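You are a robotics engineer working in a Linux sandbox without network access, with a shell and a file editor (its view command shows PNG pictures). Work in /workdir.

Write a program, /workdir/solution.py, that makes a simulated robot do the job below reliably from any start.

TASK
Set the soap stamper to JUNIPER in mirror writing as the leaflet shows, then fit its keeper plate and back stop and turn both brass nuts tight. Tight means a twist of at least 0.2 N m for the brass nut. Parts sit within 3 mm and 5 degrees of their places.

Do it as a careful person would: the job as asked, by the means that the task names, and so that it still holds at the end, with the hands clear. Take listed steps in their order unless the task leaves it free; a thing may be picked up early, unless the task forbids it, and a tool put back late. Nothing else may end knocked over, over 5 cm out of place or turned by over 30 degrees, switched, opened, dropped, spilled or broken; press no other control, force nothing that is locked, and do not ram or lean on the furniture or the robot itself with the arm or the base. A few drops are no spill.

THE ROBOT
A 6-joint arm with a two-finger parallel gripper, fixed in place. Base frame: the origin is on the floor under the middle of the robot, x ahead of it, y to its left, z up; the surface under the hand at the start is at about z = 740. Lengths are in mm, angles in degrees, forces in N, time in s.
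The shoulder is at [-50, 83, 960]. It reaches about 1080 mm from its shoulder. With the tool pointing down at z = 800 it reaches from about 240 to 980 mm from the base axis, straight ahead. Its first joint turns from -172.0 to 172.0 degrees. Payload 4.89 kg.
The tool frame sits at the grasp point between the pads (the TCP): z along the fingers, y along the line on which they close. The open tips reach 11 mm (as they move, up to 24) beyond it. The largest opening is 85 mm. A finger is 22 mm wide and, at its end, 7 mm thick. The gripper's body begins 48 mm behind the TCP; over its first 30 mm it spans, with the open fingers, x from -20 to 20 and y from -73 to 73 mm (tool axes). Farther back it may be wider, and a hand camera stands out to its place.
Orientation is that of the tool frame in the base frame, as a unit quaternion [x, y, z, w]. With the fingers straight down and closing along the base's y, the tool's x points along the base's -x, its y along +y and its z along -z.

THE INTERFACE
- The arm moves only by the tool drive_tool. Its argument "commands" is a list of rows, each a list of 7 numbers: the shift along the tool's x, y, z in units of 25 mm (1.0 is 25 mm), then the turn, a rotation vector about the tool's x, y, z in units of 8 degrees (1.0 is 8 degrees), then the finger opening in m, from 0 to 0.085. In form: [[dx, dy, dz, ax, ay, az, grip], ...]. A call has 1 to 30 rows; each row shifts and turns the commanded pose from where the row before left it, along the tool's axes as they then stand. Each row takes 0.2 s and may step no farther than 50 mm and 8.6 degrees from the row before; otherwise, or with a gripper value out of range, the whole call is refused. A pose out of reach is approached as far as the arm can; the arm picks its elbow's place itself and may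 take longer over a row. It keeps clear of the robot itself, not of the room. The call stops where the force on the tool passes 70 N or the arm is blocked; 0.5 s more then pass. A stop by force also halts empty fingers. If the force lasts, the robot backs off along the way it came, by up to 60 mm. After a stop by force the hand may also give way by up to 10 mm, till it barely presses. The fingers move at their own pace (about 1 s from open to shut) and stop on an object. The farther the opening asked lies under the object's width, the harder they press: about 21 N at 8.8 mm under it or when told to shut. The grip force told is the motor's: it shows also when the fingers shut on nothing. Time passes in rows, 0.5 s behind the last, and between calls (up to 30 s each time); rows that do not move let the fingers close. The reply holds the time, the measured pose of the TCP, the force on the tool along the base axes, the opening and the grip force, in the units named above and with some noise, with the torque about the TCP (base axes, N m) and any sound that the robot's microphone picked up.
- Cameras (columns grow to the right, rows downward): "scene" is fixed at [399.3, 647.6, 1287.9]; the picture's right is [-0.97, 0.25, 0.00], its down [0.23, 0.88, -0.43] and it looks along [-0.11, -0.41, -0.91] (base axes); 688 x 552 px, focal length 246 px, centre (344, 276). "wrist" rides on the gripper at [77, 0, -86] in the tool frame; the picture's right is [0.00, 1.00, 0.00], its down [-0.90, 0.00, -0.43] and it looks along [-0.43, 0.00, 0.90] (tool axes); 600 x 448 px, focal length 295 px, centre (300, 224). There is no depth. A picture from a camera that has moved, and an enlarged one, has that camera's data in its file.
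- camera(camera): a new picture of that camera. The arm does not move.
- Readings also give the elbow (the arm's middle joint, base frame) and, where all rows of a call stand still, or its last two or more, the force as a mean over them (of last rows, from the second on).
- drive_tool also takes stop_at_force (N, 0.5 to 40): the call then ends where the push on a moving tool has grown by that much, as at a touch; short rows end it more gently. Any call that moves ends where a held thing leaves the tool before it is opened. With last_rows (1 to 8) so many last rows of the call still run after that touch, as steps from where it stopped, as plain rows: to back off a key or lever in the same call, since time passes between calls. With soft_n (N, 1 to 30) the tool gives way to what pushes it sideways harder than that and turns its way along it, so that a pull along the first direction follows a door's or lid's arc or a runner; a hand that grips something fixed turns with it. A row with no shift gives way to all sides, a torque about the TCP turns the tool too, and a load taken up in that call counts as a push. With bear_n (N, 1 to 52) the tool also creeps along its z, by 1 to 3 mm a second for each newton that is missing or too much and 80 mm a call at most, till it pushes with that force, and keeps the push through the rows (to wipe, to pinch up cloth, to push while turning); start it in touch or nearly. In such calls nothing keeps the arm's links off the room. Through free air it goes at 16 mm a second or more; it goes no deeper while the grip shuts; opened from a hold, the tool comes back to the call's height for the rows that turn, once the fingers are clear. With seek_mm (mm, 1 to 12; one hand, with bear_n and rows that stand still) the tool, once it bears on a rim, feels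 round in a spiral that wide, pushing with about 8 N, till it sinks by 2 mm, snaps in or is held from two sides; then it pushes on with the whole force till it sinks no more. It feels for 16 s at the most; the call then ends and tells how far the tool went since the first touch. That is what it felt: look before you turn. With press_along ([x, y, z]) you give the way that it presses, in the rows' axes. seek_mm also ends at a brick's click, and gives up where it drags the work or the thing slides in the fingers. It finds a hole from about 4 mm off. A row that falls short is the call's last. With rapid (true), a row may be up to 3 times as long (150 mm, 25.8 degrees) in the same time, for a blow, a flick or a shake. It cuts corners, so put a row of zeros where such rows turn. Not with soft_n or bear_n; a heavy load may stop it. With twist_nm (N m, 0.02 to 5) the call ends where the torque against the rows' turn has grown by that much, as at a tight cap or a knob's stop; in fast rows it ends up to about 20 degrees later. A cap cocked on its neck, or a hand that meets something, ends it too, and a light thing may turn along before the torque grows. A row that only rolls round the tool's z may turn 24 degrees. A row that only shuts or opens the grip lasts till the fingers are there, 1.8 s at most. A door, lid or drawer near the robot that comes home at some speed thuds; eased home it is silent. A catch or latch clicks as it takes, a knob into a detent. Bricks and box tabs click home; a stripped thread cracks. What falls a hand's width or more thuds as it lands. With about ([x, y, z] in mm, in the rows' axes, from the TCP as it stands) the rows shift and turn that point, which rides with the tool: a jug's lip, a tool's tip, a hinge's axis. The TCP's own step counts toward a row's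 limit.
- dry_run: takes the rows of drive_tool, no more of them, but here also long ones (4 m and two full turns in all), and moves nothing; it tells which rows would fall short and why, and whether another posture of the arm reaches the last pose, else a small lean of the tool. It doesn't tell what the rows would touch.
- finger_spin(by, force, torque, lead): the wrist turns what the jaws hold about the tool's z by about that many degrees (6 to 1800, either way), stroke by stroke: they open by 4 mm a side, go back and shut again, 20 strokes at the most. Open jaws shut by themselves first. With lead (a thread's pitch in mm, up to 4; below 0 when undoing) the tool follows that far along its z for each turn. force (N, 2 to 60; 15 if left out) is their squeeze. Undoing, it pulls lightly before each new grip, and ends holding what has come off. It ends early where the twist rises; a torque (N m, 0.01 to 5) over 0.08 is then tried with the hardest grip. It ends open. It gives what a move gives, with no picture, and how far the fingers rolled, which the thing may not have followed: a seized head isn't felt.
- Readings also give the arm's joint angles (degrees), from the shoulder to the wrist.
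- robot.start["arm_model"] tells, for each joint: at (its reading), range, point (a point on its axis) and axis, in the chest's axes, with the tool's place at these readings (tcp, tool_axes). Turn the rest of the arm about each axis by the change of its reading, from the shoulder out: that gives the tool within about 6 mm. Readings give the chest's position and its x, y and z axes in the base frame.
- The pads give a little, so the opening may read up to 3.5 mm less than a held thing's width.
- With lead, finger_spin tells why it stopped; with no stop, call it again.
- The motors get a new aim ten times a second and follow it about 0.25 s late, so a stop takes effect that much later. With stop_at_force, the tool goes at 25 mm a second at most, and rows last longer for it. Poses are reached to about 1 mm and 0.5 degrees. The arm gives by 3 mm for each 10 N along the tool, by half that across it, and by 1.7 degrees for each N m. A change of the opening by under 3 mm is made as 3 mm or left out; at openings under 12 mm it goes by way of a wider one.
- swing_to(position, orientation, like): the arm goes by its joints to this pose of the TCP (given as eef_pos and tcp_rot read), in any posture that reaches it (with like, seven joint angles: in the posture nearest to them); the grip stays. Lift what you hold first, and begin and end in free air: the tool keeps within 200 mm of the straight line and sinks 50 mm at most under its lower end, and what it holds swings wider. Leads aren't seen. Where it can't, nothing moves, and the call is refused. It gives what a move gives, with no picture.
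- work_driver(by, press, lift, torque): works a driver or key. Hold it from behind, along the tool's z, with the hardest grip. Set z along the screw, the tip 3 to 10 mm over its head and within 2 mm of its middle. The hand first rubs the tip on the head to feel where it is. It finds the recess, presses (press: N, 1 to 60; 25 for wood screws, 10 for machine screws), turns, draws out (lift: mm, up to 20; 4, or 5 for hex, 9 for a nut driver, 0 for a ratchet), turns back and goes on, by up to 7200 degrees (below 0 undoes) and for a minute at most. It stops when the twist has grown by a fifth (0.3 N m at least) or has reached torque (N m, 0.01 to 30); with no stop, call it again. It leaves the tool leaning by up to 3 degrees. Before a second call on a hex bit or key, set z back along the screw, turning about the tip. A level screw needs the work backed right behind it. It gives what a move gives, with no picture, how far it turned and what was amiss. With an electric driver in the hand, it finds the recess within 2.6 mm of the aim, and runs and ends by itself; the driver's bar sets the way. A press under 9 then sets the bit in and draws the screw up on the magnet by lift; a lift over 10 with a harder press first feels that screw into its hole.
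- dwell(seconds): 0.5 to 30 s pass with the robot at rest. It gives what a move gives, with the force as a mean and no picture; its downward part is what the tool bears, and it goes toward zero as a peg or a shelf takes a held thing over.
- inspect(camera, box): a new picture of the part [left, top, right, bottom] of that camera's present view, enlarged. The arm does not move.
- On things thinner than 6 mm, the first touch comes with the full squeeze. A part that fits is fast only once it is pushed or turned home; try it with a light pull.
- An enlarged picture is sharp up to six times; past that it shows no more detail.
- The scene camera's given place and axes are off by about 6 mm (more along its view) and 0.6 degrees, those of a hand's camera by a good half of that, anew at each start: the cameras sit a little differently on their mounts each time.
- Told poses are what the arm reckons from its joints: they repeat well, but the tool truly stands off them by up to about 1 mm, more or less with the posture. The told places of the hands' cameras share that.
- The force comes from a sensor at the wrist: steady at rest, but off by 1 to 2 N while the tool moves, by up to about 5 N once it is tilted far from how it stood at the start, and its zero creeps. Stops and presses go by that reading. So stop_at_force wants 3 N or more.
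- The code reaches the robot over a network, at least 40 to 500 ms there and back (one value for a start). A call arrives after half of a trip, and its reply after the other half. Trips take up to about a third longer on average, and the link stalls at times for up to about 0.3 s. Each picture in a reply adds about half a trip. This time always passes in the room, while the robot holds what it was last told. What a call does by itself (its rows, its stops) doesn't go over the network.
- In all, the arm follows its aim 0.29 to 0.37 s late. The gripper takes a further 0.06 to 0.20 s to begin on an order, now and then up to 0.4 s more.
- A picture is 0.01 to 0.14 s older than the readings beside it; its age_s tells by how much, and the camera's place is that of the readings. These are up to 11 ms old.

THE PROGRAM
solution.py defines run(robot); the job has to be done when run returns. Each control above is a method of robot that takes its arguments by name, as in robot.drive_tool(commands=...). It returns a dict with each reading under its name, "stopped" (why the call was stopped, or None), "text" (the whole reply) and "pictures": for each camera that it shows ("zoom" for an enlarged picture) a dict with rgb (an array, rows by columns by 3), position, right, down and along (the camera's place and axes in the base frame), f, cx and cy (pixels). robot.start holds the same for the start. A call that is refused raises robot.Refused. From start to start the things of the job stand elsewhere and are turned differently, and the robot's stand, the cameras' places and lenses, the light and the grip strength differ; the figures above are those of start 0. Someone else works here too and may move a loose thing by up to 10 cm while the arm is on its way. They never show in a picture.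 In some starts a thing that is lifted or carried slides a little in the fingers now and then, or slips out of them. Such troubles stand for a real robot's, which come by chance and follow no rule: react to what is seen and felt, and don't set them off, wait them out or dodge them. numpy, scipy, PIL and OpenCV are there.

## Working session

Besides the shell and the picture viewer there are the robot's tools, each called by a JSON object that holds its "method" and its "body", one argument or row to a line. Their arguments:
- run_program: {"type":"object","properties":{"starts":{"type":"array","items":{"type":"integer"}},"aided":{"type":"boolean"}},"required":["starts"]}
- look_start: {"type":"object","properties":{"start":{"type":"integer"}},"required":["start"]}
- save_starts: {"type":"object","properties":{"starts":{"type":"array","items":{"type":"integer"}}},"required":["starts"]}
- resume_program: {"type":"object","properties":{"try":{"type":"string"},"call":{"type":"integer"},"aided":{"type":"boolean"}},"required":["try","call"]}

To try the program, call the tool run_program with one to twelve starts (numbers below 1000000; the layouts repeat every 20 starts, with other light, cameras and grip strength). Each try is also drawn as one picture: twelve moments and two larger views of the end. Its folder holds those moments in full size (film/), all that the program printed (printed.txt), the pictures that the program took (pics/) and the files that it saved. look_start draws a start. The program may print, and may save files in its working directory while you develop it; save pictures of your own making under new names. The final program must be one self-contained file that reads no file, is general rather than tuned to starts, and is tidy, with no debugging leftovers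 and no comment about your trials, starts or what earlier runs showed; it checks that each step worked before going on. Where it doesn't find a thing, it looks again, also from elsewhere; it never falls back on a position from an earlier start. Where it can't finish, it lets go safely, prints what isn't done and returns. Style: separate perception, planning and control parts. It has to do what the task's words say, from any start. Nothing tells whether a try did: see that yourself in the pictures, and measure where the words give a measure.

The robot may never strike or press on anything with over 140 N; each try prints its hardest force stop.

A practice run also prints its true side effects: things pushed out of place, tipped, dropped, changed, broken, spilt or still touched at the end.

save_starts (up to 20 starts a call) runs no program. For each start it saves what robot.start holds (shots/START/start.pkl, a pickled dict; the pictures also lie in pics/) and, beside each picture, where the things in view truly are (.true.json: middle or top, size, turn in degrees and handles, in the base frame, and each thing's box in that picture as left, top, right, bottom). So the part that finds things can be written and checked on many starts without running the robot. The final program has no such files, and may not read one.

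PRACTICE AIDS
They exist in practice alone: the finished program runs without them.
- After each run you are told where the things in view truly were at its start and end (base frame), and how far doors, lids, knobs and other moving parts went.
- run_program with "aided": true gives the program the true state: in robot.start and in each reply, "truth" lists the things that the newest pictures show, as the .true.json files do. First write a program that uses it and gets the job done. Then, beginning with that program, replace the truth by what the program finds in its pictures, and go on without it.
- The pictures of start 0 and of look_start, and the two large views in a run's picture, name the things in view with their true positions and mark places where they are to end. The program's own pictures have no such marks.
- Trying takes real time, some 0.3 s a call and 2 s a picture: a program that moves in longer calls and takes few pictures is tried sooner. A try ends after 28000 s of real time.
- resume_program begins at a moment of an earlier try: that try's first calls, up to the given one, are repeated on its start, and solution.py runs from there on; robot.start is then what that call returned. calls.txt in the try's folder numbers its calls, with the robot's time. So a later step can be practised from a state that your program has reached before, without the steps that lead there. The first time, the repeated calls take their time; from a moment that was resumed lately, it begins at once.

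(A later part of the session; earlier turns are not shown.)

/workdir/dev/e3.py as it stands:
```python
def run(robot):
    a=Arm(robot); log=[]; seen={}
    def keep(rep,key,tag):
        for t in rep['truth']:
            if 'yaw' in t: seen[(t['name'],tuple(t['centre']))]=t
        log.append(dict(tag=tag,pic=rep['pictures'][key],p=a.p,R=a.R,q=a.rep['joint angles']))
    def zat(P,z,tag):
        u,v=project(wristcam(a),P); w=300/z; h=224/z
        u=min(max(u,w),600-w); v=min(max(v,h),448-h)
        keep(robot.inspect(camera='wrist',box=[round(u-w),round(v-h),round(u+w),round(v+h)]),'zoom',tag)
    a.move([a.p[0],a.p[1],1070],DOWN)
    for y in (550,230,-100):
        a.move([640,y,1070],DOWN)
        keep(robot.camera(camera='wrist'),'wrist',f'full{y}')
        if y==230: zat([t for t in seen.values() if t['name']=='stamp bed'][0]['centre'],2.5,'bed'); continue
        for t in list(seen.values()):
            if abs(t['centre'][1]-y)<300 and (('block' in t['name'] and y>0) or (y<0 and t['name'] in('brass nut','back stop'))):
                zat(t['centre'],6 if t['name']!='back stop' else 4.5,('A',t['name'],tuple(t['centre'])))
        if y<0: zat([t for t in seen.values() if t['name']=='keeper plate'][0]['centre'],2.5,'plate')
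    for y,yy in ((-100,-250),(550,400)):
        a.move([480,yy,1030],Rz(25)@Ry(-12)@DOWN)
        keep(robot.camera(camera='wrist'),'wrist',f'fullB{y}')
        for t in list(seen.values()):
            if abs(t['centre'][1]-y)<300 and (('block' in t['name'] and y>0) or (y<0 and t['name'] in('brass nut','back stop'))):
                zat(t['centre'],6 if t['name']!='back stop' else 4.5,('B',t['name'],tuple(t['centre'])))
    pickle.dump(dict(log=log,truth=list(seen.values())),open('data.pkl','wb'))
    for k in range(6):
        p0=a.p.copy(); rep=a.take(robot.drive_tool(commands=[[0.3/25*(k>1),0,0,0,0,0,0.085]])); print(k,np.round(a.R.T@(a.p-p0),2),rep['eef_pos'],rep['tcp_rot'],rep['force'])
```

View /workdir/pics/s1.png

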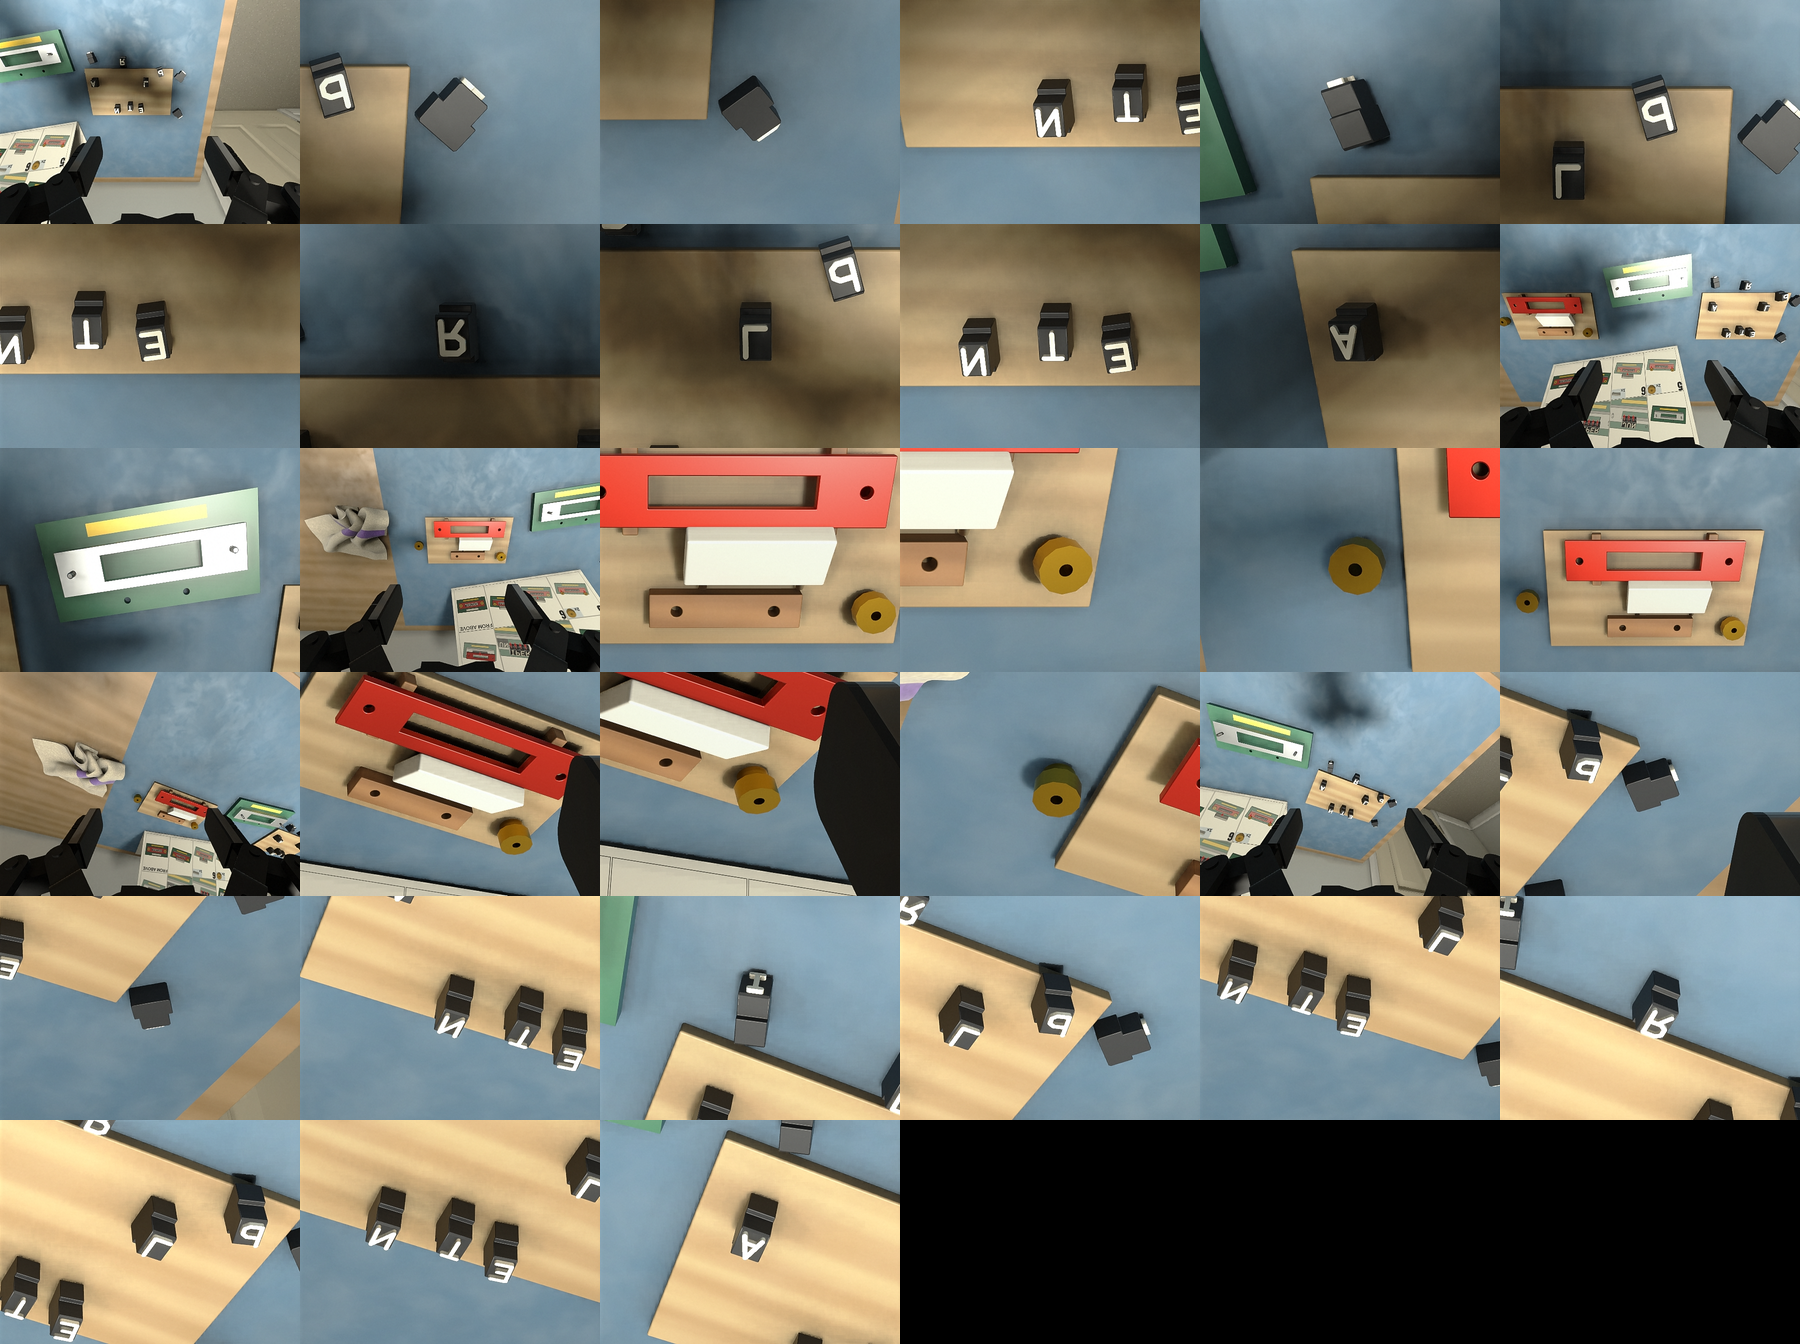

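View /workdir/pics/s2.png

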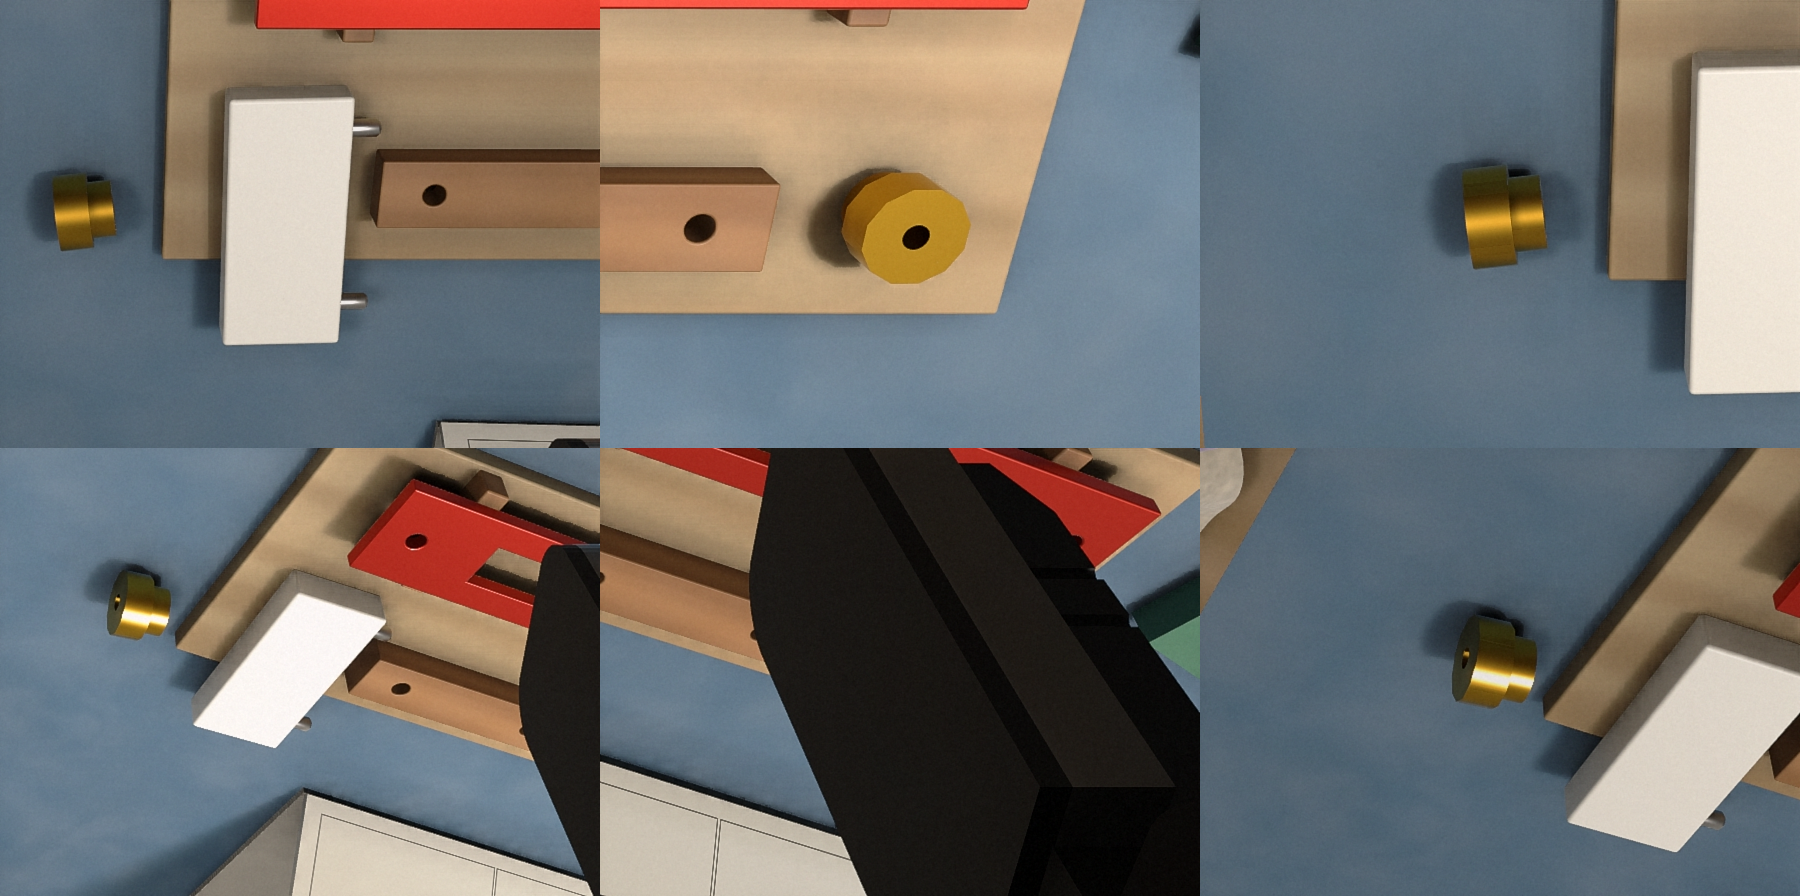

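```bash
cd /workdir; head -n -2 dev/e3.py > dev/e4.py; sed -i 's/a.move(\[480,yy,1030\],Rz(25)@Ry(-12)@DOWN)/a.move([500,yy+150,1030],Ry(-16)@DOWN)/' dev/e4.py; cat dev/base.py dev/e4.py > solution.py
```

```text
(no output)
```

{"method": "run_program", "body": {
  "starts": [20,22,24,26,28,29,34,36],
  "aided": true
}}

```text
start 20: the program ran to its end; ended at 28 s after 39 calls; force stops 0; side effects: none; picture: runs/006_start20/film.png
truly, at the start (base frame, mm): stamp bed middle [616.0, 337.0, 762.0], turned -46.0 degrees; letter n block middle [685.0, 498.0, 763.0], turned -90.0 degrees; letter i block middle [626.0, 547.0, 763.0], turned -170.0 degrees; letter e block middle [585.0, 592.0, 763.0], turned 77.0 degrees; letter r block middle [548.0, 630.0, 752.0], turned -88.0 degrees; keeper plate middle [611.0, 44.0, 764.0], turned -90.0 degrees; back stop middle [691.0, 44.0, 776.0], turned -90.0 degrees; brass nut middle [691.0, 141.0, 758.0], turned 90.0 degrees; brass nut middle [678.0, -41.0, 758.0], turned -119.0 degrees
truly, at the end (base frame, mm): stamp bed middle [616.0, 337.0, 762.0], turned -46.0 degrees; letter j block middle [546.0, 698.0, 752.0], turned -108.0 degrees; letter u block middle [645.0, 695.0, 763.0], turned 47.0 degrees; letter n block middle [685.0, 498.0, 763.0], turned -90.0 degrees; letter i block middle [626.0, 547.0, 763.0], turned -170.0 degrees; letter p block middle [564.0, 731.0, 754.0], turned 64.0 degrees; letter e block middle [585.0, 592.0, 763.0], turned 77.0 degrees; letter r block middle [548.0, 630.0, 752.0], turned -88.0 degrees; keeper plate middle [611.0, 44.0, 764.0], turned -90.0 degrees; back stop middle [691.0, 44.0, 776.0], turned -90.0 degrees; brass nut middle [691.0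, 141.0, 758.0], turned 90.0 degrees; brass nut middle [678.0, -41.0, 758.0], turned -119.0 degrees; letter a block middle [615.0, 498.0, 763.0], turned -90.0 degrees; letter l block middle [615.0, 636.0, 763.0], turned -90.0 degrees; type board middle [650.0, 590.0, 744.0], turned -90.0 degrees; letter t block middle [685.0, 590.0, 763.0], turned -90.0 degrees

start 22: the program ran to its end; ended at 20 s after 39 calls; force stops 0; side effects: none; picture: runs/006_start22/film.png
truly, at the start (base frame, mm): stamp bed middle [766.0, 172.0, 762.0], turned -78.0 degrees; letter j block middle [769.0, 506.0, 763.0], turned -141.0 degrees; letter u block middle [778.0, 584.0, 747.0], turned -60.0 degrees; letter n block middle [654.0, 422.0, 747.0], turned 43.0 degrees; letter i block middle [746.0, 454.0, 763.0], turned 70.0 degrees; letter p block middle [704.0, 582.0, 754.0], turned -134.0 degrees; letter e block middle [652.0, 517.0, 747.0], turned -102.0 degrees; letter r block middle [753.0, 347.0, 763.0], turned -93.0 degrees; keeper plate middle [708.0, -85.0, 764.0], turned -95.0 degrees; back stop middle [787.0, -93.0, 776.0], turned -95.0 degrees; brass nut middle [796.0, 4.0, 758.0], turned 85.0 degrees; brass nut middle [778.0, -189.0, 758.0], turned 85.0 degrees; fittings board middle [747.0, -89.0, 750.0], turned -95.0 degrees
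truly, at the end (base frame, mm): stamp bed middle [766.0, 172.0, 762.0], turned -78.0 degrees; letter j block middle [769.0, 506.0, 763.0], turned -141.0 degrees; letter u block middle [778.0, 584.0, 747.0], turned -60.0 degrees; letter n block middle [654.0, 422.0, 747.0], turned 43.0 degrees; letter i block middle [746.0, 454.0, 763.0], turned 70.0 degrees; letter p block middle [704.0, 582.0, 754.0], turned -134.0 degrees; letter e block middle [652.0, 517.0, 747.0], turned -102.0 degrees; letter r block middle [753.0, 347.0, 763.0], turned -93.0 degrees; keeper plate middle [708.0, -85.0, 764.0], turned -95.0 degrees; letter l block middle [715.0, 486.0, 763.0], turned -90.0 degrees; type board middle [750.0, 440.0, 744.0], turned -90.0 degrees; letter a block middle [715.0, 348.0, 763.0], turned -90.0 degrees; letter t block middle [785.0, 440.0, 763.0], turned -90.0 degrees

start 24: the program ran to its end; ended at 18 s after 39 calls; force stops 0; side effects: none; picture: runs/006_start24/film.png
truly, at the start (base frame, mm): stamp bed middle [649.0, 209.0, 762.0], turned 180.0 degrees; letter j block middle [560.0, 477.0, 747.0], turned 21.0 degrees; letter u block middle [616.0, 619.0, 763.0], turned 139.0 degrees; letter n block middle [566.0, 513.0, 754.0], turned -166.0 degrees; letter i block middle [615.0, 540.0, 763.0], turned -90.0 degrees; letter p block middle [682.0, 683.0, 747.0], turned 170.0 degrees; letter e block middle [658.0, 629.0, 763.0], turned 99.0 degrees; letter r block middle [615.0, 494.0, 763.0], turned -90.0 degrees; keeper plate middle [615.0, 16.0, 764.0], turned -93.0 degrees; back stop middle [695.0, 12.0, 776.0], turned -93.0 degrees; brass nut middle [671.0, 107.0, 758.0], turned 64.0 degrees; brass nut middle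 [694.0, -125.0, 753.0], turned -180.0 degrees; letter a block middle [615.0, 448.0, 763.0], turned -90.0 degrees; type board middle [650.0, 540.0, 744.0], turned -90.0 degrees; letter l block middle [615.0, 586.0, 763.0], turned -90.0 degrees; letter t block middle [685.0, 540.0, 763.0], turned -90.0 degrees
truly, at the end (base frame, mm): stamp bed middle [649.0, 209.0, 762.0], turned 180.0 degrees; letter j block middle [560.0, 477.0, 747.0], turned 21.0 degrees; letter u block middle [616.0, 619.0, 763.0], turned 139.0 degrees; letter n block middle [566.0, 513.0, 754.0], turned -166.0 degrees; letter i block middle [615.0, 540.0, 763.0], turned -90.0 degrees; letter p block middle [682.0, 683.0, 747.0], turned 170.0 degrees; letter e block middle [658.0, 629.0, 763.0], turned 99.0 degrees; letter r block middle [615.0, 494.0, 763.0], turned -90.0 degrees; keeper plate middle [615.0, 16.0, 764.0], turned -93.0 degrees; back stop middle [695.0, 12.0, 776.0], turned -93.0 degrees; brass nut middle [671.0, 107.0, 758.0], turned 64.0 degrees; brass nut middle [694.0, -125.0, 753.0], turned -180.0 degrees; letter l block middle [615.0, 586.0, 763.0], turned -90.0 degrees; letter a block middle [615.0, 448.0, 763.0], turned -90.0 degrees; type board middle [650.0, 540.0, 744.0], turned -90.0 degrees; letter t block middle [685.0, 540.0, 763.0], turned -90.0 degrees

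start 26: the program ran to its end; ended at 29 s after 39 calls; force stops 0; side effects: none; picture: runs/006_start26/film.png
truly, at the start (base frame, mm): stamp bed middle [562.0, 152.0, 762.0], turned 163.0 degrees; letter j block middle [682.0, 425.0, 763.0], turned 55.0 degrees; letter u block middle [613.0, 527.0, 754.0], turned -79.0 degrees; letter n block middle [564.0, 464.0, 747.0], turned 0.0 degrees; letter i block middle [561.0, 372.0, 754.0], turned 105.0 degrees; letter p block middle [660.0, 502.0, 763.0], turned 150.0 degrees; letter e block middle [675.0, 314.0, 763.0], turned -176.0 degrees; letter r block middle [609.0, 348.0, 763.0], turned 74.0 degrees; keeper plate middle [610.0, -150.0, 764.0], turned -90.0 degrees; back stop middle [562.0, -193.0, 765.0], turned -90.0 degrees; brass nut middle [690.0, -53.0, 758.0], turned 90.0 degrees; brass nut middle [690.0, -247.0, 758.0], turned 90.0 degrees; fittings board middle [650.0, -150.0, 750.0], turned -90.0 degrees; face cloth middle [611.0, -457.0, 760.0], its own corners [[630.0, -384.0, 745.0], [555.0, -446.0, 743.0], [589.0, -601.0, 743.0], [707.0, -396.0, 745.0]], 35% lying open
truly, at the end (base frame, mm): stamp bed middle [562.0, 152.0, 762.0], turned 163.0 degrees; letter j block middle [682.0, 425.0, 763.0], turned 55.0 degrees; letter u block middle [613.0, 527.0, 754.0], turned -79.0 degrees; letter n block middle [564.0, 464.0, 747.0], turned 0.0 degrees; letter i block middle [561.0, 372.0, 754.0], turned 105.0 degrees; letter p block middle [660.0, 502.0, 763.0], turned 150.0 degrees; letter e block middle [675.0, 314.0, 763.0], turned -176.0 degrees; letter r block middle [609.0, 348.0, 763.0], turned 74.0 degrees; keeper plate middle [610.0, -150.0, 764.0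], turned -90.0 degrees; back stop middle [562.0, -193.0, 765.0], turned -90.0 degrees; brass nut middle [690.0, -53.0, 758.0], turned 90.0 degrees; brass nut middle [690.0, -247.0, 758.0], turned 90.0 degrees; letter l block middle [624.0, 430.0, 763.0], turned -92.0 degrees; type board middle [657.0, 382.0, 744.0], turned -92.0 degrees; letter t block middle [692.0, 381.0, 763.0], turned -92.0 degrees; letter a block middle [619.0, 292.0, 763.0], turned -92.0 degrees

start 28: the program ran to its end; ended at 29 s after 39 calls; force stops 0; side effects: none; picture: runs/006_start28/film.png
truly, at the start (base frame, mm): stamp bed middle [685.0, 311.0, 762.0], turned -169.0 degrees; letter j block middle [701.0, 680.0, 754.0], turned -65.0 degrees; letter u block middle [697.0, 562.0, 763.0], turned 6.0 degrees; letter n block middle [743.0, 476.0, 763.0], turned 65.0 degrees; letter i block middle [639.0, 680.0, 754.0], turned -110.0 degrees; letter p block middle [598.0, 614.0, 747.0], turned 18.0 degrees; letter e block middle [619.0, 501.0, 754.0], turned 175.0 degrees; letter r block middle [596.0, 441.0, 747.0], turned -123.0 degrees; keeper plate middle [650.0, 17.0, 764.0], turned -100.0 degrees; back stop middle [695.0, -13.0, 774.0], turned -89.0 degrees; brass nut middle [722.0, 105.0, 758.0], turned 114.0 degrees; brass nut middle [697.0, -140.0, 753.0], turned 173.0 degrees; letter a block middle [665.0, 448.0, 763.0], turned -90.0 degrees; fittings board middle [689.0, 10.0, 750.0], turned -100.0 degrees; type board middle [700.0, 540.0, 744.0], turned -90.0 degrees; letter t block middle [735.0, 540.0, 763.0], turned -90.0 degrees
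truly, at the end (base frame, mm): stamp bed middle [685.0, 311.0, 762.0], turned -169.0 degrees; letter j block middle [701.0, 680.0, 754.0], turned -65.0 degrees; letter u block middle [697.0, 562.0, 763.0], turned 6.0 degrees; letter n block middle [743.0, 476.0, 763.0], turned 65.0 degrees; letter i block middle [639.0, 680.0, 754.0], turned -110.0 degrees; letter p block middle [598.0, 614.0, 747.0], turned 18.0 degrees; letter e block middle [619.0, 501.0, 754.0], turned 175.0 degrees; letter r block middle [596.0, 441.0, 747.0], turned -123.0 degrees; keeper plate middle [650.0, 17.0, 764.0], turned -100.0 degrees; back stop middle [695.0, -13.0, 774.0], turned -89.0 degrees; brass nut middle [722.0, 105.0, 758.0], turned 114.0 degrees; brass nut middle [697.0, -140.0, 753.0], turned 173.0 degrees; letter l block middle [665.0, 586.0, 763.0], turned -90.0 degrees; letter a block middle [665.0, 448.0, 763.0], turned -90.0 degrees; type board middle [700.0, 540.0, 744.0], turned -90.0 degrees; letter t block middle [735.0, 540.0, 763.0], turned -90.0 degrees

start 29: the program ran to its end; ended at 17 s after 39 calls; force stops 0; side effects: none; picture: runs/006_start29/film.png
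truly, at the start (base frame, mm): stamp bed middle [542.0, 259.0, 762.0], turned 21.0 degrees; letter j block middle [511.0, 613.0, 754.0], turned 66.0 degrees; letter u block middle [587.0, 648.0, 752.0], turned -166.0 degrees; letter n block middle [512.0, 456.0, 747.0], turned -176.0 degrees; letter i block middle [511.0, 550.0, 754.0], turned 10.0 degrees; letter p block middle [608.0, 570.0, 763.0], turned 24.0 degrees; letter e block middle [645.0, 605.0, 763.0], turned -14.0 degrees; letter r block middle [503.0, 490.0, 752.0], turned -95.0 degrees; keeper plate middle [560.0, -50.0, 764.0], turned -90.0 degrees; back stop middle [604.0, -3.0, 774.0], turned -93.0 degrees; brass nut middle [640.0, 47.0, 758.0], turned 90.0 degrees; brass nut middle [603.0, -180.0, 750.0], turned 55.0 degrees; soap stamper leaflet middle [819.0, 273.0, 873.0], turned -89.0 degrees; letter a block middle [565.0, 398.0, 763.0], turned -90.0 degrees; fittings board middle [600.0, -50.0, 750.0], turned -90.0 degrees; letter t block middle [635.0, 490.0, 763.0], turned -90.0 degrees
truly, at the end (base frame, mm): stamp bed middle [542.0, 259.0, 762.0], turned 21.0 degrees; letter j block middle [511.0, 613.0, 754.0], turned 66.0 degrees; letter u block middle [587.0, 648.0, 752.0], turned -166.0 degrees; letter n block middle [512.0, 456.0, 747.0], turned -176.0 degrees; letter i block middle [511.0, 550.0, 754.0], turned 10.0 degrees; letter p block middle [608.0, 570.0, 763.0], turned 24.0 degrees; letter e block middle [645.0, 605.0, 763.0], turned -14.0 degrees; letter r block middle [503.0, 490.0, 752.0], turned -95.0 degrees; keeper plate middle [560.0, -50.0, 764.0], turned -90.0 degrees; back stop middle [604.0, -3.0, 774.0], turned -93.0 degrees; brass nut middle [640.0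, 47.0, 758.0], turned 90.0 degrees; brass nut middle [603.0, -180.0, 750.0], turned 55.0 degrees; letter l block middle [565.0, 536.0, 763.0], turned -90.0 degrees; letter t block middle [635.0, 490.0, 763.0], turned -90.0 degrees; type board middle [600.0, 490.0, 744.0], turned -90.0 degrees; letter a block middle [565.0, 398.0, 763.0], turned -90.0 degrees

start 34: the program ran to its end; ended at 28 s after 39 calls; force stops 0; side effects: none; picture: runs/006_start34/film.png
truly, at the start (base frame, mm): stamp bed middle [545.0, 233.0, 762.0], turned 158.0 degrees; letter j block middle [499.0, 562.0, 747.0], turned -65.0 degrees; letter u block middle [554.0, 462.0, 763.0], turned -89.0 degrees; letter n block middle [541.0, 428.0, 763.0], turned 89.0 degrees; letter i block middle [596.0, 485.0, 763.0], turned -18.0 degrees; letter p block middle [633.0, 531.0, 763.0], turned -31.0 degrees; letter e block middle [510.0, 478.0, 757.0], turned 101.0 degrees; letter r block middle [545.0, 632.0, 754.0], turned 65.0 degrees; keeper plate middle [560.0, -50.0, 764.0], turned -90.0 degrees; back stop middle [641.0, -24.0, 776.0], turned 151.0 degrees; brass nut middle [640.0, 47.0, 758.0], turned 90.0 degrees; brass nut middle [491.0, -228.0, 749.0], turned -156.0 degrees; fittings board middle [600.0, -50.0, 750.0], turned -90.0 degrees
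truly, at the end (base frame, mm): stamp bed middle [545.0, 233.0, 762.0], turned 158.0 degrees; letter j block middle [499.0, 562.0, 747.0], turned -65.0 degrees; letter u block middle [554.0, 462.0, 763.0], turned -89.0 degrees; letter n block middle [541.0, 428.0, 763.0], turned 89.0 degrees; letter i block middle [596.0, 485.0, 763.0], turned -18.0 degrees; letter p block middle [633.0, 531.0, 763.0], turned -31.0 degrees; letter e block middle [510.0, 478.0, 757.0], turned 101.0 degrees; letter r block middle [545.0, 632.0, 754.0], turned 65.0 degrees; keeper plate middle [560.0, -50.0, 764.0], turned -90.0 degrees; back stop middle [641.0, -24.0, 776.0], turned 151.0 degrees; brass nut middle [640.0, 47.0, 758.0], turned 90.0 degrees; brass nut middle [491.0, -228.0, 749.0], turned -156.0 degrees; letter l block middle [561.0, 525.0, 763.0], turned -90.0 degrees; letter t block middle [632.0, 480.0, 763.0], turned -90.0 degrees; type board middle [597.0, 480.0, 744.0], turned -90.0 degrees; letter a block middle [562.0, 387.0, 763.0], turned -90.0 degrees

start 36: the program ran to its end; ended at 24 s after 39 calls; force stops 0; side effects: none; picture: runs/006_start36/film.png
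truly, at the start (base frame, mm): stamp bed middle [567.0, 169.0, 762.0], turned -111.0 degrees; letter j block middle [650.0, 479.0, 763.0], turned 64.0 degrees; letter u block middle [596.0, 542.0, 763.0], turned -51.0 degrees; letter n block middle [623.0, 406.0, 763.0], turned 122.0 degrees; letter i block middle [670.0, 546.0, 763.0], turned 142.0 degrees; letter p block middle [627.0, 631.0, 752.0], turned 18.0 degrees; letter e block middle [688.0, 380.0, 763.0], turned 32.0 degrees; letter r block middle [530.0, 420.0, 752.0], turned -87.0 degrees; keeper plate middle [610.0, -89.0, 764.0], turned -92.0 degrees; back stop middle [636.0, -233.0, 765.0], turned 2.0 degrees; brass nut middle [664.0, -73.0, 758.0], turned 173.0 degrees; brass nut middle [692.0, -168.0, 758.0], turned -131.0 degrees; fittings board middle [650.0, -90.0, 750.0], turned -92.0 degrees; face cloth middle [611.0, -407.0, 760.0], its own corners [[631.0, -333.0, 745.0], [555.0, -396.0, 743.0], [589.0, -550.0, 743.0], [707.0, -346.0, 745.0]], 35% lying open
truly, at the end (base frame, mm): stamp bed middle [567.0, 169.0, 762.0], turned -111.0 degrees; letter j block middle [650.0, 479.0, 763.0], turned 64.0 degrees; letter u block middle [596.0, 542.0, 763.0], turned -51.0 degrees; letter n block middle [623.0, 406.0, 763.0], turned 122.0 degrees; letter i block middle [670.0, 546.0, 763.0], turned 142.0 degrees; letter p block middle [627.0, 631.0, 752.0], turned 18.0 degrees; letter e block middle [688.0, 380.0, 763.0], turned 32.0 degrees; letter r block middle [530.0, 420.0, 752.0], turned -87.0 degrees; keeper plate middle [610.0, -89.0, 764.0], turned -92.0 degrees; back stop middle [636.0, -233.0, 765.0], turned 2.0 degrees; brass nut middle [664.0, -73.0, 758.0], turned 173.0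 degrees; brass nut middle [692.0, -168.0, 758.0], turned -131.0 degrees; letter l block middle [603.0, 487.0, 763.0], turned -90.0 degrees; type board middle [639.0, 441.0, 744.0], turned -90.0 degrees; letter t block middle [674.0, 441.0, 763.0], turned -90.0 degrees; letter a block middle [604.0, 349.0, 763.0], turned -90.0 degrees
```

```bash
cd /workdir; python3 - <<'EOF'
import pickle,glob
from PIL import Image
ims=[]
for r in sorted(glob.glob('runs/006*')):
    d=pickle.load(open(r+'/data.pkl','rb'))['log']
    g=lambda s:[e for e in d if s in str(e['tag'])][0]
    ims+=[g('full550'),g('bed'),g('plate'),g("'B', 'back stop"),g("'A', 'letter r")]
w,h=360,269
W=Image.new('RGB',(w*5,h*8))
for i,e in enumerate(ims): W.paste(Image.fromarray(e['pic']['rgb']).resize((w,h),Image.LANCZOS),(i%5*w,i//5*h))
W.save('pics/s1.png')
EOF
```

```text
(no output)
```

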